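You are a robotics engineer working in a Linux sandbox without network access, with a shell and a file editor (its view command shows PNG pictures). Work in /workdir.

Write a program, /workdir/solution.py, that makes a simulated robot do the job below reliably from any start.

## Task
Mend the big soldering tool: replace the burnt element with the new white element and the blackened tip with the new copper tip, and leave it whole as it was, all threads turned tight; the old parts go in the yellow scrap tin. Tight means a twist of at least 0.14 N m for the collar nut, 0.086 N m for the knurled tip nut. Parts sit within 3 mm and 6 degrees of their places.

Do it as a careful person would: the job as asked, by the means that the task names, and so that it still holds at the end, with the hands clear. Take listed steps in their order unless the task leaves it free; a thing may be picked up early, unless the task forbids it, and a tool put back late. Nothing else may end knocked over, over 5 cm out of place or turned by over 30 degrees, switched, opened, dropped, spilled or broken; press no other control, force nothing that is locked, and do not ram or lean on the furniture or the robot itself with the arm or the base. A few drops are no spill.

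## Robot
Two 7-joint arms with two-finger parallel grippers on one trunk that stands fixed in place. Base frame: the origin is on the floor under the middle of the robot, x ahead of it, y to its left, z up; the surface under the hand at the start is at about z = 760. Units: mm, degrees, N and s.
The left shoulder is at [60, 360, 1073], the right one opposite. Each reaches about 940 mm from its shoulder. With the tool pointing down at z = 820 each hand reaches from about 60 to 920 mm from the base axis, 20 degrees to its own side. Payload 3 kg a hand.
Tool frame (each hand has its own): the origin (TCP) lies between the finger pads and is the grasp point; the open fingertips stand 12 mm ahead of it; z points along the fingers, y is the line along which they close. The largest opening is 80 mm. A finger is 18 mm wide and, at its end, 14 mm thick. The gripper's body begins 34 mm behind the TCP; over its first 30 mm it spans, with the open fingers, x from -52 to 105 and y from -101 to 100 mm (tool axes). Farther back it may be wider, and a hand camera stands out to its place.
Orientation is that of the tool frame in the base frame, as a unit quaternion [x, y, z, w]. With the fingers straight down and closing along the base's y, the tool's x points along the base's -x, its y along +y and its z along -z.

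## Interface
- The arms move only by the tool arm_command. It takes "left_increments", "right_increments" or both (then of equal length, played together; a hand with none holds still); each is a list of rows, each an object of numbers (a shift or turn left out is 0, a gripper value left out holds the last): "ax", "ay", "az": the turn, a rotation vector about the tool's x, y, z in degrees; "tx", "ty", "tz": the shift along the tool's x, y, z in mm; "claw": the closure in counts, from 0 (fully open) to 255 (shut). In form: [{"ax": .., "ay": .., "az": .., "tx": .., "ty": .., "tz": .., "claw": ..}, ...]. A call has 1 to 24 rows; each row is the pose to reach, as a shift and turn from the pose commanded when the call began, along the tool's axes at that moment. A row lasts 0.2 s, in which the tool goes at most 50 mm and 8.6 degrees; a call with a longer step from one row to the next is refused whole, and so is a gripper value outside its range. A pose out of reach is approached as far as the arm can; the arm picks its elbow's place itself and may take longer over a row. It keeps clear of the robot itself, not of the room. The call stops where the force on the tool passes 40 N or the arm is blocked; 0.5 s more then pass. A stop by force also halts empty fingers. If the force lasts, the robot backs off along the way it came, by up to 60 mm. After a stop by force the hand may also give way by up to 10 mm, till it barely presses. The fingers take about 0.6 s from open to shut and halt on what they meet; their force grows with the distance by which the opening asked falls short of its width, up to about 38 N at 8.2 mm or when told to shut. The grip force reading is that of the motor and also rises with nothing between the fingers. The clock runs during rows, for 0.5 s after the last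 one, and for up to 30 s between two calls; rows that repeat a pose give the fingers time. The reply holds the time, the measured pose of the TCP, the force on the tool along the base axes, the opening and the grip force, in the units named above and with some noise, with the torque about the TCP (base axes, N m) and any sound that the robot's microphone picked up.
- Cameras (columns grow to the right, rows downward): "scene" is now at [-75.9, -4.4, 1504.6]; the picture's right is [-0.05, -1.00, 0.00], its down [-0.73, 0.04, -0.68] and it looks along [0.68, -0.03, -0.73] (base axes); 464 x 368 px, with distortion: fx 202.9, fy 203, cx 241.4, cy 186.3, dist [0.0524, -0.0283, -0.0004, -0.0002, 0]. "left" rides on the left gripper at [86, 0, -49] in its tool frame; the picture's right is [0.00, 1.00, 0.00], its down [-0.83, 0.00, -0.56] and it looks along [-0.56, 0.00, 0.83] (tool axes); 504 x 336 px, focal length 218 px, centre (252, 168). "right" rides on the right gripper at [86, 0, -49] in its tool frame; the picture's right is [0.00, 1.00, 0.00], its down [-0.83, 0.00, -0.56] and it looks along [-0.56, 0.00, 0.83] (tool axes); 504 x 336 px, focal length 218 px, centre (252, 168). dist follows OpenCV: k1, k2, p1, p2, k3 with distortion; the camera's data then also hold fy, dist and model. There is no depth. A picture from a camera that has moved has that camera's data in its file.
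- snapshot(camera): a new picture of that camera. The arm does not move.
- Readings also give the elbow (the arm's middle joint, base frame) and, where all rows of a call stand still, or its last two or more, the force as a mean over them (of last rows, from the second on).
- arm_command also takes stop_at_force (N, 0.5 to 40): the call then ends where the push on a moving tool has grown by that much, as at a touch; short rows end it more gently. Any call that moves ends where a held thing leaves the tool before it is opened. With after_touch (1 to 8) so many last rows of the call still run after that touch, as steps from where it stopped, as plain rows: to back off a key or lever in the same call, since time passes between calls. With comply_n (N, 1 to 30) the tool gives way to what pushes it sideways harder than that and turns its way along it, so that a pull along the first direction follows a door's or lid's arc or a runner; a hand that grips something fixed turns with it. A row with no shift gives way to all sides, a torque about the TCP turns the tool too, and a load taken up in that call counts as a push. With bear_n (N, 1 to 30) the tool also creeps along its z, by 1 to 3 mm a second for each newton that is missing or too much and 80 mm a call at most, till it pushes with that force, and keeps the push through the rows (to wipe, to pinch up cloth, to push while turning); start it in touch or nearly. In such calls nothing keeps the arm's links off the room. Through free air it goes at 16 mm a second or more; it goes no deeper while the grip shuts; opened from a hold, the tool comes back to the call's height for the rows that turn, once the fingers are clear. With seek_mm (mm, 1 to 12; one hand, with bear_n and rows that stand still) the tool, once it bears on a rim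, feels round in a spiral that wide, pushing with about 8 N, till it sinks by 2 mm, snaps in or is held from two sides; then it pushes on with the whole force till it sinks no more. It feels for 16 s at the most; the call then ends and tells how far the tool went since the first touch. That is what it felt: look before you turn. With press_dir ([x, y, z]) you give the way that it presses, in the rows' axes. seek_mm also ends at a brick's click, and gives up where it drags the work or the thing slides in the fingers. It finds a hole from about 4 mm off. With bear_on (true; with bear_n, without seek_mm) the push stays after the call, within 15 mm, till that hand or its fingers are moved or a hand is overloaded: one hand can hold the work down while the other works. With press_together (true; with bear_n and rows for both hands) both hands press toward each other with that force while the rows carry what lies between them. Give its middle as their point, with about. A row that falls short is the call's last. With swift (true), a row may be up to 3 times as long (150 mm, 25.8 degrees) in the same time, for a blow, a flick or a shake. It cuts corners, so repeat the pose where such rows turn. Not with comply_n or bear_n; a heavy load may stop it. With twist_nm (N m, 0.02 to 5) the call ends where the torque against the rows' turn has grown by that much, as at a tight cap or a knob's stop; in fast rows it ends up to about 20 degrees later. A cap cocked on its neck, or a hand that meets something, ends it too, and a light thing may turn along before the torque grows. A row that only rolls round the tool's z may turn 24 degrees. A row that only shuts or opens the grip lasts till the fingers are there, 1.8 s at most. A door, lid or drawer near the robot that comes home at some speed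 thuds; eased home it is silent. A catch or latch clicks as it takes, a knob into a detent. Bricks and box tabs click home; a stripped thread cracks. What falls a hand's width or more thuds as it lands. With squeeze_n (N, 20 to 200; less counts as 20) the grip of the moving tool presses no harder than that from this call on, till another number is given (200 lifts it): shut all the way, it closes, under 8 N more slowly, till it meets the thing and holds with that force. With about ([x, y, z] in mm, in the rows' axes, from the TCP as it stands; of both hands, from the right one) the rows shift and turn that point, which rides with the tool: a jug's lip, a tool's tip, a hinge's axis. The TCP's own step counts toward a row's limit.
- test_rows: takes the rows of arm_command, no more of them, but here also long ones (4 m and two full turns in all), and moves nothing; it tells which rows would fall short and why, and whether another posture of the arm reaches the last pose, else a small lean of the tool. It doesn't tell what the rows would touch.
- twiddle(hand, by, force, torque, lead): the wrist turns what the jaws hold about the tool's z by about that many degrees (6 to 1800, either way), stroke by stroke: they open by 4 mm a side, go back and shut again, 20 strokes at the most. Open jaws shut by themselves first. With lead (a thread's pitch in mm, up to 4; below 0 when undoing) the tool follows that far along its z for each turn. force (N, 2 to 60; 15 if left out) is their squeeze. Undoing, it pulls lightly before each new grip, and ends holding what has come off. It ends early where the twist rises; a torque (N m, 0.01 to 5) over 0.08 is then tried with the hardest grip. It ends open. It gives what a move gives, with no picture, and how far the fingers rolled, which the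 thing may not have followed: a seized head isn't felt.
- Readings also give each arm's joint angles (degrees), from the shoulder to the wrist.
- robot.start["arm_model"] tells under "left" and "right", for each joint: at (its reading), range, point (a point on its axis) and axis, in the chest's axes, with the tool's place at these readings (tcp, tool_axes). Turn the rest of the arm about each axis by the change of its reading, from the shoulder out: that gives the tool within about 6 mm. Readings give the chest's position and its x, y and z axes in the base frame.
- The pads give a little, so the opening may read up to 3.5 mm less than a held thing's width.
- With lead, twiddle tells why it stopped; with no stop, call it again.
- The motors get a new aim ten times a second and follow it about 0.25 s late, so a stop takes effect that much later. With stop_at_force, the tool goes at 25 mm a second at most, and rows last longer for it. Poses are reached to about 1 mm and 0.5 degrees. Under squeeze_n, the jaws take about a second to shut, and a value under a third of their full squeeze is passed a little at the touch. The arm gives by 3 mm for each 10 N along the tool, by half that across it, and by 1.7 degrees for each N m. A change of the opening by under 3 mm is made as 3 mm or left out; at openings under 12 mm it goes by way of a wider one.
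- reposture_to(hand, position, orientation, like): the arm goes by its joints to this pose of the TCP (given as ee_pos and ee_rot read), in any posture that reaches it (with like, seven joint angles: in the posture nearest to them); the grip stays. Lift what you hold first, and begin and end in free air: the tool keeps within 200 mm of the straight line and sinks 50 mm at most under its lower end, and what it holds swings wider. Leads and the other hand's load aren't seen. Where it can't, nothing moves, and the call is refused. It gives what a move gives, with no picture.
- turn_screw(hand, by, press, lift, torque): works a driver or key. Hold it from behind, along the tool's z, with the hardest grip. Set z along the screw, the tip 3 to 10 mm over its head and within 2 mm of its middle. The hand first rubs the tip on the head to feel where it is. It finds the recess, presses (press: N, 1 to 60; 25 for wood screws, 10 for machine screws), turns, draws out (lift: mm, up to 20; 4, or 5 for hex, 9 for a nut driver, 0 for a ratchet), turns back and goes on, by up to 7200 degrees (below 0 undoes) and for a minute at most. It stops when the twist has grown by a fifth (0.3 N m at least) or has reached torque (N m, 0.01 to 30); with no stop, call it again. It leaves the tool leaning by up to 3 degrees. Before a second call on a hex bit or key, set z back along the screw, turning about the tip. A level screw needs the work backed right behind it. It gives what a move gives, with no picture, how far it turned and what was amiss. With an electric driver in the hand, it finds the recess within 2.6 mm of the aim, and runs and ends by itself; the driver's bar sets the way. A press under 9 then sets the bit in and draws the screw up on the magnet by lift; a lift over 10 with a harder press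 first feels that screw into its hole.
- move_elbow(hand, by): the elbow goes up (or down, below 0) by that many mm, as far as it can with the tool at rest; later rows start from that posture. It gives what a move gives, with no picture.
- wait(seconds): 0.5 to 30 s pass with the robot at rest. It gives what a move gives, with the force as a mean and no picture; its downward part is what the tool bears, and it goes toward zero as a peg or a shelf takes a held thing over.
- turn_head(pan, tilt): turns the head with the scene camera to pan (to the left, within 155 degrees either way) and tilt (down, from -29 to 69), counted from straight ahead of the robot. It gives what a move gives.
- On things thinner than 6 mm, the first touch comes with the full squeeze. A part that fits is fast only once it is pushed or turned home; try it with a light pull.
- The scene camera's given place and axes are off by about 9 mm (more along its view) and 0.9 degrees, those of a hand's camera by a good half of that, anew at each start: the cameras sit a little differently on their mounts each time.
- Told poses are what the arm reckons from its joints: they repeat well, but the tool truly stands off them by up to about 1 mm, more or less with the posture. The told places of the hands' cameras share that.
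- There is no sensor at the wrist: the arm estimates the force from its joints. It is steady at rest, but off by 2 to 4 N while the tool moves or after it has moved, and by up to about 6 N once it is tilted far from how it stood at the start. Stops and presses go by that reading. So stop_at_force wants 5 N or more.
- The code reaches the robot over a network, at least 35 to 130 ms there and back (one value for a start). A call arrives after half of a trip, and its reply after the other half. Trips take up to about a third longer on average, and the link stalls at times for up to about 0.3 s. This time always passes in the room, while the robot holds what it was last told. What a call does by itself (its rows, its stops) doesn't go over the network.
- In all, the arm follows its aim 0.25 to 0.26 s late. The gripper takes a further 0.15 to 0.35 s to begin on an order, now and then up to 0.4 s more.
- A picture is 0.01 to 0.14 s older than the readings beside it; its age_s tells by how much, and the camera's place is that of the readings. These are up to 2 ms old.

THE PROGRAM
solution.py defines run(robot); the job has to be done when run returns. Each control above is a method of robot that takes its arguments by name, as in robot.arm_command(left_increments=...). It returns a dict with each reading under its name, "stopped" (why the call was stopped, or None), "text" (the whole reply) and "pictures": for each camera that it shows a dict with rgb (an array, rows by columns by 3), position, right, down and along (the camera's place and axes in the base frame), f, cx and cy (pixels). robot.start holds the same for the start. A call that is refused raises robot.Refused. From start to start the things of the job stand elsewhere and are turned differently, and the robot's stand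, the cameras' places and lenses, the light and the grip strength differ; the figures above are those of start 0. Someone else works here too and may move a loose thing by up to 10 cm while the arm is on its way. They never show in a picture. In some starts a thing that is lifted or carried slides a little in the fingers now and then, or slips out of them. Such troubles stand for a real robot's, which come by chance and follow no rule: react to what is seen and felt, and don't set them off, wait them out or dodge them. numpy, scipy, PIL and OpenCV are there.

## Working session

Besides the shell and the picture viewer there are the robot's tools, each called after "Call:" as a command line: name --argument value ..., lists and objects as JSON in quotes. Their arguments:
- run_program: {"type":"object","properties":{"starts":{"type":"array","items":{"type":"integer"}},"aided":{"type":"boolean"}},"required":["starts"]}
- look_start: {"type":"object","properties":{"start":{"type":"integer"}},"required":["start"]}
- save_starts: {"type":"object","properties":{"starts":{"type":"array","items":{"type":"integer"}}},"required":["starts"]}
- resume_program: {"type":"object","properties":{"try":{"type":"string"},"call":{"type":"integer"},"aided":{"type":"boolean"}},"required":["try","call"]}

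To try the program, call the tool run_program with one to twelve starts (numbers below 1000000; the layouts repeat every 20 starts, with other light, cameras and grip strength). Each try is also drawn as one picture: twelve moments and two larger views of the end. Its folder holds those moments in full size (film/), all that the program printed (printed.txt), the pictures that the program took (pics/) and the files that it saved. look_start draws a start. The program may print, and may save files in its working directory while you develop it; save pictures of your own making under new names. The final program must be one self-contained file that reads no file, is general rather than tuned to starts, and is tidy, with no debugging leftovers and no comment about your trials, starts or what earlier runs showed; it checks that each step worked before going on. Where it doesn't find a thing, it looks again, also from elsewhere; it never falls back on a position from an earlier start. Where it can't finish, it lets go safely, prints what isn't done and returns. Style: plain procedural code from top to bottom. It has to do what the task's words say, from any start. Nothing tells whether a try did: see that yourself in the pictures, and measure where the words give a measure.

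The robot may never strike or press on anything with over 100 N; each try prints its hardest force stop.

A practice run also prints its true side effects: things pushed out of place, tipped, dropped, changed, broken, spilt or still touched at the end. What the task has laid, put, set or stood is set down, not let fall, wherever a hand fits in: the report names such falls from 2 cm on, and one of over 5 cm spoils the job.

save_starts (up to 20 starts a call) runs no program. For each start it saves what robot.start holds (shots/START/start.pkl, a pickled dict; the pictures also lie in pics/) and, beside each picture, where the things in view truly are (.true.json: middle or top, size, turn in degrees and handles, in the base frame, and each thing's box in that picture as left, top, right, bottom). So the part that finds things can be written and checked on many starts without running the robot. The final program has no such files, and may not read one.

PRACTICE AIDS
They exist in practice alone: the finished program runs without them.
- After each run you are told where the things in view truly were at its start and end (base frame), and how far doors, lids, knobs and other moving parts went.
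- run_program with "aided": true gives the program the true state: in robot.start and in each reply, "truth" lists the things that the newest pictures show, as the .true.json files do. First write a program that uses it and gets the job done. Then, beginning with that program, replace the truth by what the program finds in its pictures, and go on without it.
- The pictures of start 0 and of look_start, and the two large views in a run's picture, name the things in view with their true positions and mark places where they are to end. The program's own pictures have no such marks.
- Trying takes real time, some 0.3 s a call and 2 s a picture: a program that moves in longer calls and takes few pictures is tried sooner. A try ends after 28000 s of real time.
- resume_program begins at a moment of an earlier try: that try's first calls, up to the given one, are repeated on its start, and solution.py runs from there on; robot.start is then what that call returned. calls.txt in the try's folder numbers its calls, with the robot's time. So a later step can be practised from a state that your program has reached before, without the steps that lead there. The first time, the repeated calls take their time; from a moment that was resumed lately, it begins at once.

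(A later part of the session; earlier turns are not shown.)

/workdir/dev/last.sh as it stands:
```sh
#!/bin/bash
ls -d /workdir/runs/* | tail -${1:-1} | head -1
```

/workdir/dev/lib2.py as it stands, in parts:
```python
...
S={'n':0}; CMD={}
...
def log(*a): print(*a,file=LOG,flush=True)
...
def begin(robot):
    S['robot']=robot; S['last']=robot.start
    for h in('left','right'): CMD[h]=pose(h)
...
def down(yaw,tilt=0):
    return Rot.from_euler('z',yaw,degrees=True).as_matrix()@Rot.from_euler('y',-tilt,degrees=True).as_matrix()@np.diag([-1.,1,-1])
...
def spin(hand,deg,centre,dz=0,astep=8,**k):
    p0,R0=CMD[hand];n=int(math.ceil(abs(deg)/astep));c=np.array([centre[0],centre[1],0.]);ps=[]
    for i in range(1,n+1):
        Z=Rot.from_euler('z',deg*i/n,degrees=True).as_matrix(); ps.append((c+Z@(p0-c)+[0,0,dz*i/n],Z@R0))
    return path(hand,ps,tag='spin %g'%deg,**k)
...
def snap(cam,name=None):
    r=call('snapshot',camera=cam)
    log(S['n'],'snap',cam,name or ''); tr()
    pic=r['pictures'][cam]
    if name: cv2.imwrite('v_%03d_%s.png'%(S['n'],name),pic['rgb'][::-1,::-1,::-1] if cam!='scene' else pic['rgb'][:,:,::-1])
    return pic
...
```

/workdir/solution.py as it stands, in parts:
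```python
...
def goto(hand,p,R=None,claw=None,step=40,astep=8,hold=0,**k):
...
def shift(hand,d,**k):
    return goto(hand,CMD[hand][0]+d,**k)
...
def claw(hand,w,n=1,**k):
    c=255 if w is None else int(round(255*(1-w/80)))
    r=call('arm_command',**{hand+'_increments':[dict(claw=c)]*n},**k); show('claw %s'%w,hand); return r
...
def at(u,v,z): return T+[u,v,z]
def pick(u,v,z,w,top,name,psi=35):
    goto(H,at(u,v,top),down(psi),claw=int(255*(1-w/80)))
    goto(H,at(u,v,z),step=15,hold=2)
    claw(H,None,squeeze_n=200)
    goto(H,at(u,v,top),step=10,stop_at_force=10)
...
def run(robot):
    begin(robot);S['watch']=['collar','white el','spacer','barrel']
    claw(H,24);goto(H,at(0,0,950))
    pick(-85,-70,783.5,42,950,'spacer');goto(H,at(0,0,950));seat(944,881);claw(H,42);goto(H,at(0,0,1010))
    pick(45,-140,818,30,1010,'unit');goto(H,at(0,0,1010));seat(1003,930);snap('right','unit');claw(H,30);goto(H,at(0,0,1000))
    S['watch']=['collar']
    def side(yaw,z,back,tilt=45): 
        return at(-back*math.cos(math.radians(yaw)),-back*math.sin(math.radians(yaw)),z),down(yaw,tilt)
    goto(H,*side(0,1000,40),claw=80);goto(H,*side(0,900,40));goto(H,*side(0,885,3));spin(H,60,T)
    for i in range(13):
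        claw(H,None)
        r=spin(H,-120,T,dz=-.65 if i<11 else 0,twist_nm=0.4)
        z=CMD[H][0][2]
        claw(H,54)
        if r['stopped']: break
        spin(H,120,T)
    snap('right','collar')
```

Call:
resume_program --try "013_start2" --call 214 --aided true

```text
start 2: the program crashed; ended at 407 s after 10 calls; force stops 1, the hardest at 40 N; side effects: bi spacer is still touched; picture: runs/014_start2/film.png
truly, at the start (base frame, mm): steel barrel middle [450.0, -50.0, 907.0], turned -90.0 degrees; vented heat shield middle [450.0, -50.0, 894.0], turned -90.0 degrees; copper tip middle [480.0, 90.0, 790.0], turned 90.0 degrees; white element middle [480.0, 50.0, 793.0], turned 90.0 degrees; collar nut middle [450.0, -50.0, 867.0], turned -90.0 degrees; knurled tip nut middle [450.0, -50.0, 936.0], turned -90.0 degrees; scrap top [409.0, 143.0, 764.0], turned -96.0 degrees; dispenser cold tap lever middle [651.0, 225.0, 1021.0], turned to -0.0 degrees (shut 0.0, open 25.0); dispenser hot tap lever middle [651.0, 335.0, 1021.0], turned to -0.0 degrees (shut 0.0, open 25.0); white water dispenser middle [768.0, 280.0, 1056.0], turned 90.0 degrees; soldering tool leaflet middle [654.0, -77.0, 888.0], turned -90.0 degrees; yellow scrap tin middle [409.0, 143.0, 771.0], turned -96.0 degrees
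truly, at the end (base frame, mm): ceramic spacer middle [450.0, -50.0, 868.0], turned -73.0 degrees; steel barrel middle [494.0, -191.0, 791.0], turned 30.0 degrees; vented heat shield middle [493.0, -191.0, 778.0], turned 30.0 degrees; copper tip middle [480.0, 90.0, 790.0], turned 90.0 degrees; tip sleeve middle [426.0, -160.0, 769.0], turned 86.0 degrees; white element middle [450.0, -50.0, 883.0], turned 90.0 degrees; collar nut middle [494.0, -191.0, 776.0], turned 156.0 degrees; knurled tip nut middle [390.0, -181.0, 768.0], turned -57.0 degrees; burnt element middle [424.0, 160.0, 770.0], turned -33.0 degrees; blackened tip middle [405.0, 163.0, 769.0], turned -170.0 degrees; scrap top [409.0, 143.0, 764.0], turned -96.0 degrees; soldering tool leaflet middle [654.0, -77.0, 888.0], turned -90.0 degrees; yellow scrap tin middle [409.0, 143.0, 771.0], turned -96.0 degrees; dispenser hot tap lever middle [651.0, 335.0, 1021.0], turned to -0.0 degrees (shut 0.0, open 25.0); dispenser cold tap lever middle [651.0, 225.0, 1021.0], turned to -0.0 degrees (shut 0.0, open 25.0); white water dispenser middle [768.0, 280.0, 1056.0], turned 90.0 degrees
truly, parts that move: dispenser cold tap lever turns from 0 (shut) to 25 (open) degrees: -0 at the start, -0 to -0 on the way, -0 at the end; dispenser hot tap lever turns from 0 (shut) to 25 (open) degrees: -0 at the start, -0 to -0 on the way, -0 at the end
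Traceback (most recent call last):
  File "solution.py", line 112, in run
    pick(-85,-70,783.5,42,950,'spacer');goto(H,at(0,0,950));seat(944,881);claw(H,42);goto(H,at(0,0,1010))
                                                            ~~~~^^^^^^^^^
  File "solution.py", line 108, in seat
    goto(H,at(0,0,z1),step=2,stop_at_force=f)
    ~~~~^^^^^^^^^^^^^^^^^^^^^^^^^^^^^^^^^^^^^
  File "solution.py", line 67, in goto
    return goto(hand,p,R,claw,step,astep,hold,**k)
  File "solution.py", line 68, in goto
    return path(hand,[(p0+(p-p0)*min(i/n,1),R0@Rot.from_rotvec(rv*min(i/n,1),degrees=True).as_matrix()) for i in range(1,n+1+hold)],claw,'goto',**k)
  File "solution.py", line 56, in path
    if 'out of reach' in r['text'] or 'leant' in r['text'] or (r['stopped'] and ('passed its limit' in r['stopped'] or 'blocked' in r['stopped'])): raise SystemError('fault')
                                                                                                                                                    ^^^^^^^^^^^^^^^^^^^^^^^^^^
SystemError: fault
```

```bash
cd /workdir; d=$(dev/last.sh); cat $d/log.txt | grep -v -e ' back ' -e 'goto.*F -\?[0-2][^ ]*,-\?[0-2]\(\.[0-9]\)\? M' -e 'spin 1' -e claw  | cut -c1-150
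```

```text
      T ceramic_spacer:365,-120,760-776/-73/0 steel_barrel:494,-191,760-822/30/0 white_element:450,-50,850-916/90/0 collar_nut:494,-191,760-791/156/0
      T ceramic_spacer:365,-120,927-943/-73/0
      T ceramic_spacer:451,-49,926-943/-73/0
      T ceramic_spacer:451,-49,920-936/-73/0
      T ceramic_spacer:450,-50,888-905/-73/0
     | stopped in row 16 (right hand): the force on the tool passed its limit at 40 N (the readings are from after the stop); the commanded pose is no
      T ceramic_spacer:450,-50,860-876/-73/0
```

```bash
cd /workdir; tail -1 runs/014_start2/calls.txt; python3 - <<'EOF'
s=open('solution.py').read()
a=s.index("    claw(H,24);goto(H,at(0,0,950))"); b=s.index("    pick(45,-140")
s=s[:a]+"""    goto(H,at(0,0,885),step=5)
    for i in range(6): shift(H,[0,0,-.7],hold=2)
    goto(H,at(0,0,884));claw(H,42);goto(H,at(0,0,1010))
"""+s[b:]
s=s.replace("goto(H,at(0,0,z1),step=2,stop_at_force=f)","goto(H,at(0,0,z1+8),step=4,stop_at_force=6);goto(H,at(0,0,z1),step=1,stop_at_force=6)")
open('solution.py','w').write(s)
EOF
```

```text
224 407.0 s arm_command
```

Call:
resume_program --try "014_start2" --call 223 --aided true

```text
start 2: the program crashed; ended at 447 s after 25 calls; force stops 0; side effects: none; picture: runs/015_start2/film.png
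truly, at the start (base frame, mm): steel barrel middle [450.0, -50.0, 907.0], turned -90.0 degrees; vented heat shield middle [450.0, -50.0, 894.0], turned -90.0 degrees; copper tip middle [480.0, 90.0, 790.0], turned 90.0 degrees; white element middle [480.0, 50.0, 793.0], turned 90.0 degrees; collar nut middle [450.0, -50.0, 867.0], turned -90.0 degrees; knurled tip nut middle [450.0, -50.0, 936.0], turned -90.0 degrees; scrap top [409.0, 143.0, 764.0], turned -96.0 degrees; dispenser cold tap lever middle [651.0, 225.0, 1021.0], turned to -0.0 degrees (shut 0.0, open 25.0); dispenser hot tap lever middle [651.0, 335.0, 1021.0], turned to -0.0 degrees (shut 0.0, open 25.0); white water dispenser middle [768.0, 280.0, 1056.0], turned 90.0 degrees; soldering tool leaflet middle [654.0, -77.0, 888.0], turned -90.0 degrees; yellow scrap tin middle [409.0, 143.0, 771.0], turned -96.0 degrees
truly, at the end (base frame, mm): vented heat shield middle [450.0, -50.0, 894.0], turned 30.0 degrees; copper tip middle [480.0, 90.0, 790.0], turned 90.0 degrees; white element middle [450.0, -50.0, 883.0], turned 90.0 degrees; collar nut middle [450.0, -50.0, 874.0], turned 156.0 degrees; burnt element middle [424.0, 160.0, 770.0], turned -33.0 degrees; blackened tip middle [405.0, 163.0, 769.0], turned -170.0 degrees; scrap top [409.0, 143.0, 764.0], turned -96.0 degrees; soldering tool leaflet middle [654.0, -77.0, 888.0], turned -90.0 degrees; yellow scrap tin middle [409.0, 143.0, 771.0], turned -96.0 degrees; dispenser hot tap lever middle [651.0, 335.0, 1021.0], turned to -0.0 degrees (shut 0.0, open 25.0); dispenser cold tap lever middle [651.0, 225.0, 1021.0], turned to -0.0 degrees (shut 0.0, open 25.0); white water dispenser middle [768.0, 280.0, 1056.0], turned 90.0 degrees
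truly, parts that move: dispenser cold tap lever turns from 0 (shut) to 25 (open) degrees: -0 at the start, -0 to -0 on the way, -0 at the end; dispenser hot tap lever turns from 0 (shut) to 25 (open) degrees: -0 at the start, -0 to -0 on the way, -0 at the end
Traceback (most recent call last):
  File "solution.py", line 118, in run
    goto(H,*side(0,1000,40),claw=80);goto(H,*side(0,900,40));goto(H,*side(0,885,3));spin(H,60,T)
                                                                                    ~~~~^^^^^^^^
  File "solution.py", line 75, in spin
    return path(hand,ps,tag='spin %g'%deg,**k)
  File "solution.py", line 56, in path
    if 'out of reach' in r['text'] or 'leant' in r['text'] or (r['stopped'] and ('passed its limit' in r['stopped'] or 'blocked' in r['stopped'])): raise SystemError('fault')
                                                                                                                                                    ^^^^^^^^^^^^^^^^^^^^^^^^^^
SystemError: fault
```

```bash
cd /workdir; d=$(dev/last.sh); cat $d/log.txt | grep -v -e ' back ' -e 'goto.*F -\?[0-2][^ ]*,-\?[0-2]\(\.[0-9]\)\? M' -e 'spin 1' -e claw  | cut -c1-150
```

```text
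1 goto p 449.5,-50.3,885.6 e -0.5,-0.3,0.6 er 0.1,0,0.1 F -3.4,-1.4,1.7 M -0.08,0.08,0.08 w 27.5 g 24.0
      T ceramic_spacer:450,-50,861-877/-73/0 steel_barrel:494,-191,760-822/30/0 white_element:450,-50,850-916/90/0 collar_nut:494,-191,760-791/156/0
      T ceramic_spacer:450,-50,860-876/-73/0
4 goto p 449.6,-50.4,884.3 e -0.4,-0.4,1.4 er 0,0,0 F -4.1,-1.1,4.4 M -0.14,-0.03,0.11 w 27.5 g 24.4
5 goto p 449.6,-50.4,884.3 e -0.4,-0.4,2.1 er 0,0,0.1 F -4.1,-1.1,4.5 M -0.14,-0.03,0.11 w 27.5 g 23.7
6 goto p 449.6,-50.3,884.3 e -0.4,-0.3,2.8 er -0.1,-0,0 F -2.6,-3.5,6.7 M -0.17,0.03,0.1 w 27.5 g 24.6
7 goto p 449.6,-50.3,884.3 e -0.4,-0.3,3.5 er -0.1,-0,0 F -3.2,-1.4,9.9 M -0.24,-0.08,0.13 w 27.5 g 24.1
      T ceramic_spacer:450,-50,860-876/-72/0
      T steel_barrel:494,-191,953-1015/30/0 collar_nut:494,-191,928-959/156/0
      T steel_barrel:450,-51,953-1015/30/0 collar_nut:449,-51,928-960/156/0
      T steel_barrel:450,-50,946-1008/30/0 collar_nut:449,-50,921-952/156/0
      T steel_barrel:450,-50,880-943/30/0 collar_nut:450,-50,858-890/156/0
     | stopped in row 8 (right hand): the force on the tool changed by as much as was asked; the commanded pose now lies on the row's line, as far alo
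      T steel_barrel:450,-50,876-938/30/0
19 snap right unit
25 spin 60 p 447.3,-50.7,885.2 e -1.2,1.9,0.2 er 0.1,0.2,-40.5 F 1.8,0.5,0 M -0.04,0,-0.01 w 54.5 g 0.0
     | right hand out of reach, approached as far as the arm can: row 3 (row 3: joint 6 at its end (1 is at the shoulder); short by 0.0 mm and 3.0 deg
```

```bash
cd /workdir; tail -1 runs/015_start2/calls.txt
cat dev/lib2.py > solution.py; cat >> solution.py <<'EOF'
def run(robot):
    begin(robot);S['watch']=['collar']
    def side(yaw,z,back,tilt=45): 
        return at(-back*math.cos(math.radians(yaw)),-back*math.sin(math.radians(yaw)),z),down(yaw,tilt)
    z=885
    goto(H,*side(0,z,3))
    for i in range(19):
        claw(H,None)
        r=spin(H,-80,T,dz=-.44 if z>878 else 0,twist_nm=0.5,astep=6)
        if i<2: log(S['last']['right_joint angles'])
        z=CMD[H][0][2]
        if r['stopped']: break
        claw(H,54)
        spin(H,80,T)
        if i<2: log(S['last']['right_joint angles'])
    snap('right','collar')
EOF
```

```text
248 447.3 s arm_command
```

Call:
resume_program --try "015_start2" --call 247 --aided true

```text
start 2: the program ran to its end; ended at 588 s after 64 calls; force stops 0; side effects: bi collar is still touched; picture: runs/016_start2/film.png
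truly, at the start (base frame, mm): steel barrel middle [450.0, -50.0, 907.0], turned -90.0 degrees; vented heat shield middle [450.0, -50.0, 894.0], turned -90.0 degrees; copper tip middle [480.0, 90.0, 790.0], turned 90.0 degrees; white element middle [480.0, 50.0, 793.0], turned 90.0 degrees; collar nut middle [450.0, -50.0, 867.0], turned -90.0 degrees; knurled tip nut middle [450.0, -50.0, 936.0], turned -90.0 degrees; scrap top [409.0, 143.0, 764.0], turned -96.0 degrees; dispenser cold tap lever middle [651.0, 225.0, 1021.0], turned to -0.0 degrees (shut 0.0, open 25.0); dispenser hot tap lever middle [651.0, 335.0, 1021.0], turned to -0.0 degrees (shut 0.0, open 25.0); white water dispenser middle [768.0, 280.0, 1056.0], turned 90.0 degrees; soldering tool leaflet middle [654.0, -77.0, 888.0], turned -90.0 degrees; yellow scrap tin middle [409.0, 143.0, 771.0], turned -96.0 degrees
truly, at the end (base frame, mm): vented heat shield middle [450.0, -50.0, 894.0], turned 30.0 degrees; copper tip middle [480.0, 90.0, 790.0], turned 90.0 degrees; tip sleeve middle [426.0, -160.0, 769.0], turned 86.0 degrees; white element middle [450.0, -50.0, 883.0], turned 88.0 degrees; collar nut middle [450.0, -50.0, 867.0], turned -24.0 degrees; knurled tip nut middle [390.0, -181.0, 768.0], turned -57.0 degrees; burnt element middle [424.0, 160.0, 770.0], turned -33.0 degrees; blackened tip middle [405.0, 163.0, 769.0], turned -170.0 degrees; scrap top [409.0, 143.0, 764.0], turned -96.0 degrees; soldering tool leaflet middle [654.0, -77.0, 888.0], turned -90.0 degrees; yellow scrap tin middle [409.0, 143.0, 771.0], turned -96.0 degrees; dispenser hot tap lever middle [651.0, 335.0, 1021.0], turned to -0.0 degrees (shut 0.0, open 25.0); dispenser cold tap lever middle [651.0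, 225.0, 1021.0], turned to -0.0 degrees (shut 0.0, open 25.0); white water dispenser middle [768.0, 280.0, 1056.0], turned 90.0 degrees
truly, parts that move: dispenser cold tap lever turns from 0 (shut) to 25 (open) degrees: -0 at the start, -0 to -0 on the way, -0 at the end; dispenser hot tap lever turns from 0 (shut) to 25 (open) degrees: -0 at the start, -0 to -0 on the way, -0 at the end
```

```bash
cd /workdir; d=$(dev/last.sh); cat $d/log.txt | grep -v -e ' back ' -e 'spin 8' -e claw  | cut -c1-250
```

```text
1 goto p 447.9,-49.6,884.2 e 0.9,0.4,-0.8 er 0.1,-0.3,-0.1 F 0.7,0.3,1.4 M -0.06,0.13,0.03 w 54.5 g 0.0
      T collar_nut:450,-50,858-890/156/0
3 spin -80 p 449.8,-48.1,883.8 e 0.3,-1.1,-0.8 er -0.4,-0.1,-0.3 F -2,-2.8,1.3 M 0,-0.06,0.17 w 39.0 g 24.4
      T collar_nut:450,-50,858-889/76/0
[-60.3, -79.6, 99.7, 115.0, 38.0, 78.3, 97.1]
[-64.8, -37.7, 125.3, 149.2, 52.2, -15.6, 18.6]
7 spin -80 p 449.8,-48.3,884 e 0.3,-1.3,-0.1 er -0.3,0.1,-0.2 F -2.8,-3,2.1 M -0.15,-0.04,0.01 w 38.3 g 23.9
      T collar_nut:450,-50,857-889/-4/0
[-60.1, -81.3, 99.0, 114.8, 39.4, 79.4, 95.9]
      T collar_nut:450,-50,858-889/-4/0
[-66.4, -37.3, 127.9, 147.6, 60.2, -16.4, 10.9]
11 spin -80 p 449.7,-48,883.7 e 0.2,-1,0 er -0.3,0.1,0.1 F -2.7,-1.2,1.5 M -0.29,-0.14,-0.02 w 39.3 g 23.6
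      T collar_nut:450,-50,857-889/-84/0
15 spin -80 p 449.7,-48.2,881.5 e 0.2,-1.2,-1.7 er -0.4,-0.2,-0.1 F -3.3,-1.2,1.2 M -0.03,-0.05,0.16 w 39.0 g 24.0
      T collar_nut:450,-50,857-888/-163/0
19 spin -80 p 449.6,-47.8,881.9 e 0.1,-0.8,-0.9 er -0.4,0.1,-0.1 F -2.5,-0.5,2 M -0.04,0.04,-0.03 w 38.3 g 24.0
      T collar_nut:450,-50,856-888/116/0
23 spin -80 p 449.5,-47.5,881 e 0,-0.5,-1.4 er -0.3,-0.2,-0.1 F 0.7,-2,1.7 M -0.22,-0.11,0.07 w 39.2 g 24.0
      T collar_nut:450,-50,856-887/36/0
      T collar_nut:450,-50,856-887/35/0
      T collar_nut:450,-50,856-887/36/0
27 spin -80 p 449.6,-47.5,881 e 0.1,-0.5,-0.9 er -0,-0,-0.3 F -2.8,-0.2,1.5 M -0.14,-0.1,0.04 w 39.2 g 24.0
      T collar_nut:450,-50,855-887/-45/0
31 spin -80 p 449.6,-47.6,880.5 e 0.1,-0.6,-1 er -0.2,-0.1,-0.2 F -2,-1.6,1.8 M -0.08,-0.06,0.02 w 38.3 g 23.7
      T collar_nut:450,-50,855-886/-125/0
35 spin -80 p 449.4,-47.5,880.2 e -0.1,-0.5,-0.8 er -0.2,0,0.1 F -3.3,0.6,1.9 M -0.2,-0.03,0.05 w 39.2 g 23.7
      T collar_nut:450,-50,854-886/155/0
39 spin -80 p 449.8,-47.8,879.2 e 0.3,-0.8,-1.4 er -0.1,-0.2,-0.2 F -2.2,-0.7,2.7 M -0.02,-0.13,0.05 w 39.2 g 23.9
      T collar_nut:450,-50,854-885/75/0
      T collar_nut:450,-50,854-885/76/0
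43 spin -80 p 449.6,-47.9,879.2 e 0.1,-0.9,-1 er -0.3,0.1,-0.2 F -3.8,-2.5,2.7 M -0.02,-0.19,0.21 w 38.3 g 24.2
      T collar_nut:450,-50,853-885/-5/0
      T collar_nut:450,-50,854-885/-5/0
      T collar_nut:450,-50,853-885/-5/0
47 spin -80 p 449.6,-47.7,878.5 e 0.1,-0.7,-1.2 er -0.2,-0.1,-0.2 F -3.5,-1.7,1.3 M -0.09,-0.08,-0.02 w 39.2 g 24.1
      T collar_nut:450,-50,853-885/-85/0
     | heard: pop
     | heard: snap
51 spin -80 p 449.6,-48,878 e 0.1,-1,-1.3 er -0.3,-0.2,-0.4 F -0.7,-2,2.6 M 0.01,0,0.04 w 39.2 g 24.0
      T collar_nut:450,-50,853-884/-165/0
55 spin -80 p 449.7,-47.9,878.1 e 0.2,-0.9,-0.7 er -0.2,-0,-0.3 F -2.2,-1.6,1.6 M -0.16,-0.24,-0.11 w 38.3 g 24.6
      T collar_nut:450,-50,852-884/115/0
     | heard: pop
     | heard: snap
59 spin -80 p 449.6,-47.2,877.1 e 0.1,-0.2,-1.3 er -0.2,-0.1,0.1 F -3.9,1.2,2.2 M -0.19,0.02,-0.06 w 39.0 g 23.9
      T collar_nut:450,-50,852-883/34/0
63 spin -80 p 447.7,-44.3,877.2 e 0,0,0 er 0,0,0 F 0.4,0.3,1.4 M -0.09,0.03,0.02 w 38.3 g 24.0
     | stopped in row 13 (right hand): the torque grew by the amount asked; the commanded pose is now the measured one
      T collar_nut:450,-50,851-883/-24/0
64 snap right collar
```

```bash
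cd /workdir; ls; ls runs; cat dev/lib2.py
```

```text
dev
pics
runs
shots
solution.py
start0
002_start1
003_start2
004_start2
005_start2
006_start2
007_start2
008_start2
009_start2
010_start2
011_start2
012_start2
013_start2
014_start2
015_start2
016_start2
import numpy as np, cv2, math
from scipy.spatial.transform import Rotation as Rot
np.set_printoptions(precision=1,suppress=True)
CAM_POS=np.array([86.,0,-49.])
CAM_R=np.array([[0,1,0],[-.8276,0,-.5613],[-.5613,0,.8276]]).T
S={'n':0}; CMD={}
LOG=open('log.txt','w')
def log(*a): print(*a,file=LOG,flush=True)
def pose(hand):
    r=S['last']
    return np.array(r[hand+'_ee_pos'],float), Rot.from_quat(r[hand+'_ee_rot']).as_matrix()
def begin(robot):
    S['robot']=robot; S['last']=robot.start
    for h in('left','right'): CMD[h]=pose(h)
def call(name,**k):
    r=getattr(S['robot'],name)(**k)
    S['n']+=1
    if 'left_ee_pos' in r: S['last']=r
    return r
def things(r=None):
    r=r or S['last']; t=r.get('truth',[]); t=t['things'] if isinstance(t,dict) else t
    return {x['name']:x for x in t}
def tr(force=False):
    o=[]
    for n,x in things().items():
        if 'size' in x and 'centre' in x and max(x['size'])<130 and any(w in n for w in S.get('watch',[''])):
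            s='%s:%d,%d,%d-%d/%d/%d'%(n.replace(' ','_'),*x['centre'][:2],*x['foot_top_z'],x['yaw'],x['tilt'])
            if force or S.get('tr'+n)!=s: o.append(s)
            S['tr'+n]=s
    if o: log('      T',' '.join(o))
def show(tag,h='right'):
    r=S['last'];p,R=pose(h);c,C=CMD[h]
    f=lambda v:','.join('%g'%round(x,2) for x in v)
    log(S['n'],tag,'p',f(p),'e',f(np.round(p-c,1)),'er',f(np.round(Rot.from_matrix(R@C.T).as_rotvec(degrees=True),1)),'F',f(r[h+'_ft_force']),'M',f(r[h+'_moment']),'w',r[h+'_gripper_width'],'g',r[h+'_finger_force'])
    for l in r['text'].split('\n'):
        if not l.startswith(('t:','left_','right_','chest','head','pictures','left joints','right joints','truth','stops so far')): log('     |',l[:260])
    tr()
def down(yaw,tilt=0):
    return Rot.from_euler('z',yaw,degrees=True).as_matrix()@Rot.from_euler('y',-tilt,degrees=True).as_matrix()@np.diag([-1.,1,-1])
def path(hand,poses,claw=None,tag='path',**k):
    p0,R0=CMD[hand];rows=[]
    for p,R in poses:
        d=R0.T@(np.array(p,float)-p0); rv=Rot.from_matrix(R0.T@R).as_rotvec(degrees=True)
        row=dict(zip(('tx','ty','tz','ax','ay','az'),map(float,[*d,*rv])))
        if claw is not None: row['claw']=claw
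        rows.append(row)
    r=call('arm_command',**{hand+'_increments':rows},**k)
    CMD[hand]=(np.array(poses[-1][0],float),poses[-1][1])
    if r['stopped']:
        q,Q=pose(hand); P=np.array([p0]+[a for a,b in poses]); 
        if 'row\'s line' in r['stopped'] and np.linalg.norm(P[-1]-P[0])>1 and Rot.from_matrix(R0.T@poses[-1][1]).magnitude()<.01:
            u=(P[-1]-P[0])/np.linalg.norm(P[-1]-P[0]); CMD[hand]=(p0+u*((q-p0)@u),R0)
        else: CMD[hand]=(q,Q)
    elif 'bear_n' in k or 'comply_n' in k: CMD[hand]=pose(hand)
    show(tag,hand)
    if 'out of reach' in r['text'] or 'leant' in r['text'] or (r['stopped'] and ('passed its limit' in r['stopped'] or 'blocked' in r['stopped'])): raise SystemError('fault')
    return r
def goto(hand,p,R=None,claw=None,step=40,astep=8,hold=0,**k):
    p0,R0=CMD[hand]
    if R is None: R=R0
    p=np.array(p,float)
    rv=Rot.from_matrix(R0.T@R).as_rotvec(degrees=True)
    n=max(1,int(math.ceil(max(np.linalg.norm(p-p0)/step,np.linalg.norm(rv)/astep))))
    if n+hold>24:
        r=goto(hand,(p+p0)/2,R0@Rot.from_rotvec(rv/2,degrees=True).as_matrix(),claw,step,astep,**k)
        if r['stopped']: return r
        return goto(hand,p,R,claw,step,astep,hold,**k)
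    return path(hand,[(p0+(p-p0)*min(i/n,1),R0@Rot.from_rotvec(rv*min(i/n,1),degrees=True).as_matrix()) for i in range(1,n+1+hold)],claw,'goto',**k)
def shift(hand,d,**k):
    return goto(hand,CMD[hand][0]+d,**k)
def spin(hand,deg,centre,dz=0,astep=8,**k):
    p0,R0=CMD[hand];n=int(math.ceil(abs(deg)/astep));c=np.array([centre[0],centre[1],0.]);ps=[]
    for i in range(1,n+1):
        Z=Rot.from_euler('z',deg*i/n,degrees=True).as_matrix(); ps.append((c+Z@(p0-c)+[0,0,dz*i/n],Z@R0))
    return path(hand,ps,tag='spin %g'%deg,**k)
def claw(hand,w,n=1,**k):
    c=255 if w is None else int(round(255*(1-w/80)))
    r=call('arm_command',**{hand+'_increments':[dict(claw=c)]*n},**k); show('claw %s'%w,hand); return r
def look_pose(eye,target):
    a=np.array(target,float)-eye; a/=np.linalg.norm(a)
    rt=np.cross([0,0,1],a); rt/=np.linalg.norm(rt)
    dn=np.cross(a,rt)
    R=np.array([rt,dn,a]).T@CAM_R.T
    U,_,V=np.linalg.svd(R); R=U@V
    return np.array(eye)-R@CAM_POS,R
def snap(cam,name=None):
    r=call('snapshot',camera=cam)
    log(S['n'],'snap',cam,name or ''); tr()
    pic=r['pictures'][cam]
    if name: cv2.imwrite('v_%03d_%s.png'%(S['n'],name),pic['rgb'][::-1,::-1,::-1] if cam!='scene' else pic['rgb'][:,:,::-1])
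    return pic
T=np.array([450.,-50,0]);H='right'
def at(u,v,z): return T+[u,v,z]
def pick(u,v,z,w,top,name,psi=35):
    goto(H,at(u,v,top),down(psi),claw=int(255*(1-w/80)))
    goto(H,at(u,v,z),step=15,hold=2)
    claw(H,None,squeeze_n=200)
    goto(H,at(u,v,top),step=10,stop_at_force=10)
def put(u,v,z,w,top,name,psi=35):
    goto(H,at(u,v,top),down(psi))
    goto(H,at(u,v,z+8),step=25)
    goto(H,at(u,v,z-3),step=1.5,stop_at_force=5)
    claw(H,w)
    snap('right',name)
    goto(H,at(u,v,top))
```

```bash
cd /workdir; cat dev/kin.py; cat dev/mont.py; sed -n '/^def run/,$p' solution.py; tail -30 runs/016_start2/log.txt | cut -c1-400
```

```text
import numpy as np,pickle,math
from scipy.spatial.transform import Rotation as Rot
np.set_printoptions(precision=1,suppress=True,linewidth=200)
def rod(a,t):
    K=np.array([[0,-a[2],a[1]],[a[2],0,-a[0]],[-a[1],a[0],0]]);return np.eye(3)+math.sin(t)*K+(1-math.cos(t))*K@K
class Arm:
    def __init__(s,m,chest):
        s.at=np.array(m['at']);s.rng=np.array(m['range']);s.pt=np.array(m['point'])+chest;s.ax=np.array(m['axis']);s.ax/=np.linalg.norm(s.ax,axis=1)[:,None]
        s.tcp=np.array(m['tcp'])+chest;s.R=np.array(m['tool_axes']).T
    def fk(s,q):
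        R=np.eye(3);t=np.zeros(3);P=[];A=[]
        for i in range(7):
            P.append(R@s.pt[i]+t);A.append(R@s.ax[i])
            Q=rod(s.ax[i],math.radians(q[i]-s.at[i]));t=R@(s.pt[i]-Q@s.pt[i])+t;R=R@Q
        return R@s.tcp+t,R@s.R,np.array(P),np.array(A)
    def ik(s,p,R,q,w=0.0,n=60,ref=None):
        q=np.array(q,float);mid=s.rng.mean(1);half=(s.rng[:,1]-s.rng[:,0])/2
        for it in range(n):
            x,X,P,A=s.fk(q)
            e=np.r_[(p-x)/300,Rot.from_matrix(R@X.T).as_rotvec()]
            J=np.vstack([np.cross(A,x-P).T/300,A.T])
            Ji=J.T@np.linalg.inv(J@J.T+1e-3*np.eye(6))
            g=-w*((q-mid)/half)**5 if ref is None else -w*np.radians(q-ref)
            d=Ji@e+(np.eye(7)-Ji@J)@g*(it<n-8)
            d*=min(1,.4/max(1e-9,np.abs(d).max()))
            q=np.clip(q+np.degrees(d),s.rng[:,0],s.rng[:,1])
        return q,np.linalg.norm(e)
def down(yaw,tilt=0):
    return Rot.from_euler('z',yaw,degrees=True).as_matrix()@Rot.from_euler('y',-tilt,degrees=True).as_matrix()@np.diag([-1.,1,-1])
d=pickle.load(open('/workdir/shots/2/start.pkl','rb'))
ARM={h:Arm(d['arm_model'][h],np.array(d['chest position'])) for h in('left','right')}
import sys,cv2,numpy as np,os
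# usage: mont.py out scale cols [crop=x0,y0,x1,y1] files...
out,scale,cols=sys.argv[1],float(sys.argv[2]),int(sys.argv[3])
fs=sys.argv[4:];crop=None
if fs[0].startswith('crop='): crop=list(map(int,fs[0][5:].split(',')));fs=fs[1:]
ims=[]
for f in fs:
    im=cv2.imread(f)
    if "rot" in os.environ: im=im[::-1,::-1]
    if crop: im=im[crop[1]:crop[3],crop[0]:crop[2]]
    im=cv2.resize(im,None,fx=scale,fy=scale,interpolation=cv2.INTER_CUBIC)
    cv2.putText(im,os.path.basename(f)[:-4],(3,14),0,0.5,(0,0,255),1)
    ims.append(im)
h=max(i.shape[0] for i in ims);w=max(i.shape[1] for i in ims)
ims=[cv2.copyMakeBorder(i,0,h-i.shape[0],0,w-i.shape[1],0) for i in ims]
while len(ims)%cols: ims.append(ims[0]*0)
cv2.imwrite(out,np.vstack([np.hstack(ims[i:i+cols]) for i in range(0,len(ims),cols)]))
def run(robot):
    begin(robot);S['watch']=['collar']
    def side(yaw,z,back,tilt=45): 
        return at(-back*math.cos(math.radians(yaw)),-back*math.sin(math.radians(yaw)),z),down(yaw,tilt)
    z=885
    goto(H,*side(0,z,3))
    for i in range(19):
        claw(H,None)
        r=spin(H,-80,T,dz=-.44 if z>878 else 0,twist_nm=0.5,astep=6)
        if i<2: log(S['last']['right_joint angles'])
        z=CMD[H][0][2]
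        if r['stopped']: break
        claw(H,54)
        spin(H,80,T)
        if i<2: log(S['last']['right_joint angles'])
    snap('right','collar')
46 claw None p 447.4,-50.1,879.2 e 0.4,-0.1,-1 er -0.3,-0.1,0 F 0.2,-0.5,1.7 M 0.09,0.11,0.09 w 39.2 g 24.2
      T collar_nut:450,-50,853-885/-5/0
47 spin -80 p 449.6,-47.7,878.5 e 0.1,-0.7,-1.2 er -0.2,-0.1,-0.2 F -3.5,-1.7,1.3 M -0.09,-0.08,-0.02 w 39.2 g 24.1
      T collar_nut:450,-50,853-885/-85/0
48 claw 54 p 450,-46.5,878.7 e 0.5,0.5,-1 er -0.2,-0.1,-0.2 F -0.2,0.2,1.1 M -0.09,-0.03,-0.16 w 54.2 g 0.0
49 spin 80 p 448.2,-50.9,879 e 1.2,-0.9,-0.7 er -0.4,-0.3,-0 F 1.2,0.8,1.6 M -0.07,0.17,-0.15 w 54.2 g 0.1
     | heard: pop
50 claw None p 447.8,-50,879 e 0.8,-0,-0.7 er 0,-0.3,-0.1 F 0.3,1.1,2.4 M -0.19,0.21,-0.13 w 39.2 g 24.2
     | heard: snap
51 spin -80 p 449.6,-48,878 e 0.1,-1,-1.3 er -0.3,-0.2,-0.4 F -0.7,-2,2.6 M 0.01,0,0.04 w 39.2 g 24.0
      T collar_nut:450,-50,853-884/-165/0
52 claw 54 p 449.6,-47.3,877.8 e 0.1,-0.3,-1.5 er -0.3,-0.2,0.1 F -0.5,1,1.8 M -0.19,-0.08,0.11 w 54.2 g 0.0
53 spin 80 p 447,-50.8,878 e 0,-0.8,-1.3 er -0.4,-0.2,0.2 F 1.7,0.9,1.3 M -0.12,-0.14,-0.04 w 54.2 g 0.1
54 claw None p 447.6,-50.1,878.5 e 0.6,-0.1,-0.8 er 0,-0.2,0.3 F 1.9,0.3,1.3 M -0.2,0.25,-0.01 w 38.3 g 24.3
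55 spin -80 p 449.7,-47.9,878.1 e 0.2,-0.9,-0.7 er -0.2,-0,-0.3 F -2.2,-1.6,1.6 M -0.16,-0.24,-0.11 w 38.3 g 24.6
      T collar_nut:450,-50,852-884/115/0
56 claw 54 p 449.8,-47,878.1 e 0.3,0,-0.7 er -0.2,-0,-0.3 F -1.1,0.8,1 M -0.13,-0.02,0.02 w 54.3 g 0.0
57 spin 80 p 447.1,-49.4,878.4 e 0.1,0.6,-0.4 er -0.4,-0.4,0.2 F 0.3,0.4,1.9 M -0.16,0.11,0 w 54.3 g 0.0
     | heard: pop
58 claw None p 447,-50.1,878.4 e 0,-0.1,-0.4 er -0.1,-0.3,-0 F -0.6,0.2,5.1 M -0.12,0.29,0.04 w 39.2 g 24.1
     | heard: snap
59 spin -80 p 449.6,-47.2,877.1 e 0.1,-0.2,-1.3 er -0.2,-0.1,0.1 F -3.9,1.2,2.2 M -0.19,0.02,-0.06 w 39.0 g 23.9
      T collar_nut:450,-50,852-883/34/0
60 claw 54 p 449.6,-47.3,877.2 e 0.1,-0.3,-1.2 er -0.2,-0.1,-0 F -0.7,1,2.1 M -0.23,-0.03,-0.02 w 54.1 g 0.1
61 spin 80 p 447,-49.9,877.2 e 0,0.1,-1.2 er -0.1,-0.1,0.1 F -0.8,0.5,0.9 M -0.03,-0.14,-0.01 w 54.1 g 0.0
62 claw None p 446.3,-49.9,877.3 e -0.7,0.1,-1.1 er -0.3,-0.1,-0.1 F -0.7,-2.3,0.9 M -0.16,-0.06,-0.08 w 39.2 g 23.9
63 spin -80 p 447.7,-44.3,877.2 e 0,0,0 er 0,0,0 F 0.4,0.3,1.4 M -0.09,0.03,0.02 w 38.3 g 24.0
     | stopped in row 13 (right hand): the torque grew by the amount asked; the commanded pose is now the measured one
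      T collar_nut:450,-50,851-883/-24/0
64 snap right collar
```

View /workdir/start0/pics/000_scene.png

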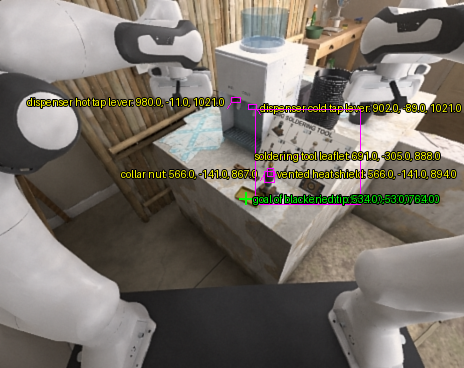

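```bash
cd /workdir; ls pics runs/016_start2 runs/016_start2/pics; tail -5 runs/016_start2/calls.txt; cat runs/016_start2/printed.txt | tail -30 | cut -c1-600; python3 -c "
import json
d=json.load(open('shots/2/pics/000_scene.true.json'))
print(type(d))
for x in (d['things'] if isinstance(d,dict) else d): print(x)
print([k for k in d] if isinstance(d,dict) else '')
"
```

```text
pics:
m.png
m2.png
m3.png
scenes0.png
scenes10.png

runs/016_start2:
calls.txt
film
film.png
log.txt
pics
printed.txt
solution.py
v_064_collar.png

runs/016_start2/pics:
368_right.json
368_right.png
307 579.8 s arm_command
308 583.1 s arm_command
309 584.8 s arm_command
310 588.3 s arm_command
311 588.4 s snapshot
<class 'dict'>
{'name': 'steel barrel', 'centre': [450.0, -50.0, 907.0], 'size': [30.0, 28.0, 62.0], 'yaw': -90.0, 'tilt': 0, 'foot_top_z': [876.0, 938.0]}
{'name': 'vented heat shield', 'centre': [450.0, -50.0, 894.0], 'size': [30.0, 30.0, 32.0], 'yaw': -90.0, 'tilt': 0, 'foot_top_z': [878.0, 910.0], 'box': [233, 139, 240, 148]}
{'name': 'copper tip', 'centre': [480.0, 90.0, 790.0], 'size': [14.0, 14.0, 58.0], 'yaw': 90.0, 'tilt': 0, 'foot_top_z': [761.0, 819.0]}
{'name': 'white element', 'centre': [480.0, 50.0, 793.0], 'size': [14.0, 14.0, 66.0], 'yaw': 90.0, 'tilt': 0, 'foot_top_z': [760.0, 826.0], 'box': [210, 151, 215, 160]}
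{'name': 'collar nut', 'centre': [450.0, -50.0, 867.0], 'size': [40.0, 40.0, 32.0], 'yaw': -90.0, 'tilt': 0, 'foot_top_z': [851.0, 883.0], 'box': [231, 143, 241, 154]}
{'name': 'knurled tip nut', 'centre': [450.0, -50.0, 936.0], 'size': [21.0, 20.0, 17.0], 'yaw': -90.0, 'tilt': 0, 'foot_top_z': [928.0, 945.0], 'box': [233, 132, 239, 139]}
{'name': 'scrap', 'top': [409.0, 143.0, 764.0], 'size': [114.0, 69.0], 'yaw': -96.0}
{'name': 'dispenser cold tap lever', 'centre': [651.0, 225.0, 1021.0], 'moves': 'turns', 'axis': [0.0, -1.0, 0.0], 'pivot': [674.0, 225.0, 1021.0], 'now': -0.0, 'shut_open': [0.0, 25.0], 'box': [148, 80, 156, 89]}
{'name': 'dispenser hot tap lever', 'centre': [651.0, 335.0, 1021.0], 'moves': 'turns', 'axis': [0.0, -1.0, 0.0], 'pivot': [674.0, 335.0, 1021.0], 'now': -0.0, 'shut_open': [0.0, 25.0], 'box': [115, 82, 125, 91]}
{'name': 'white water dispenser', 'centre': [768.0, 280.0, 1056.0], 'size': [304.0, 304.0, 592.0], 'yaw': 90.0, 'tilt': 0, 'foot_top_z': [760.0, 1352.0], 'box': [68, -20, 194, 144]}
{'name': 'soldering tool leaflet', 'centre': [654.0, -77.0, 888.0], 'size': [400.0, 188.0, 257.0], 'yaw': -90.0, 'tilt': 0, 'foot_top_z': [760.0, 1017.0], 'box': [182, 66, 286, 148]}
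{'name': 'yellow scrap tin', 'centre': [409.0, 143.0, 771.0], 'size': [120.0, 75.0, 22.0], 'yaw': -96.0, 'tilt': 0, 'foot_top_z': [760.0, 782.0], 'box': [174, 166, 207, 185]}
['time_s', 'things']
```

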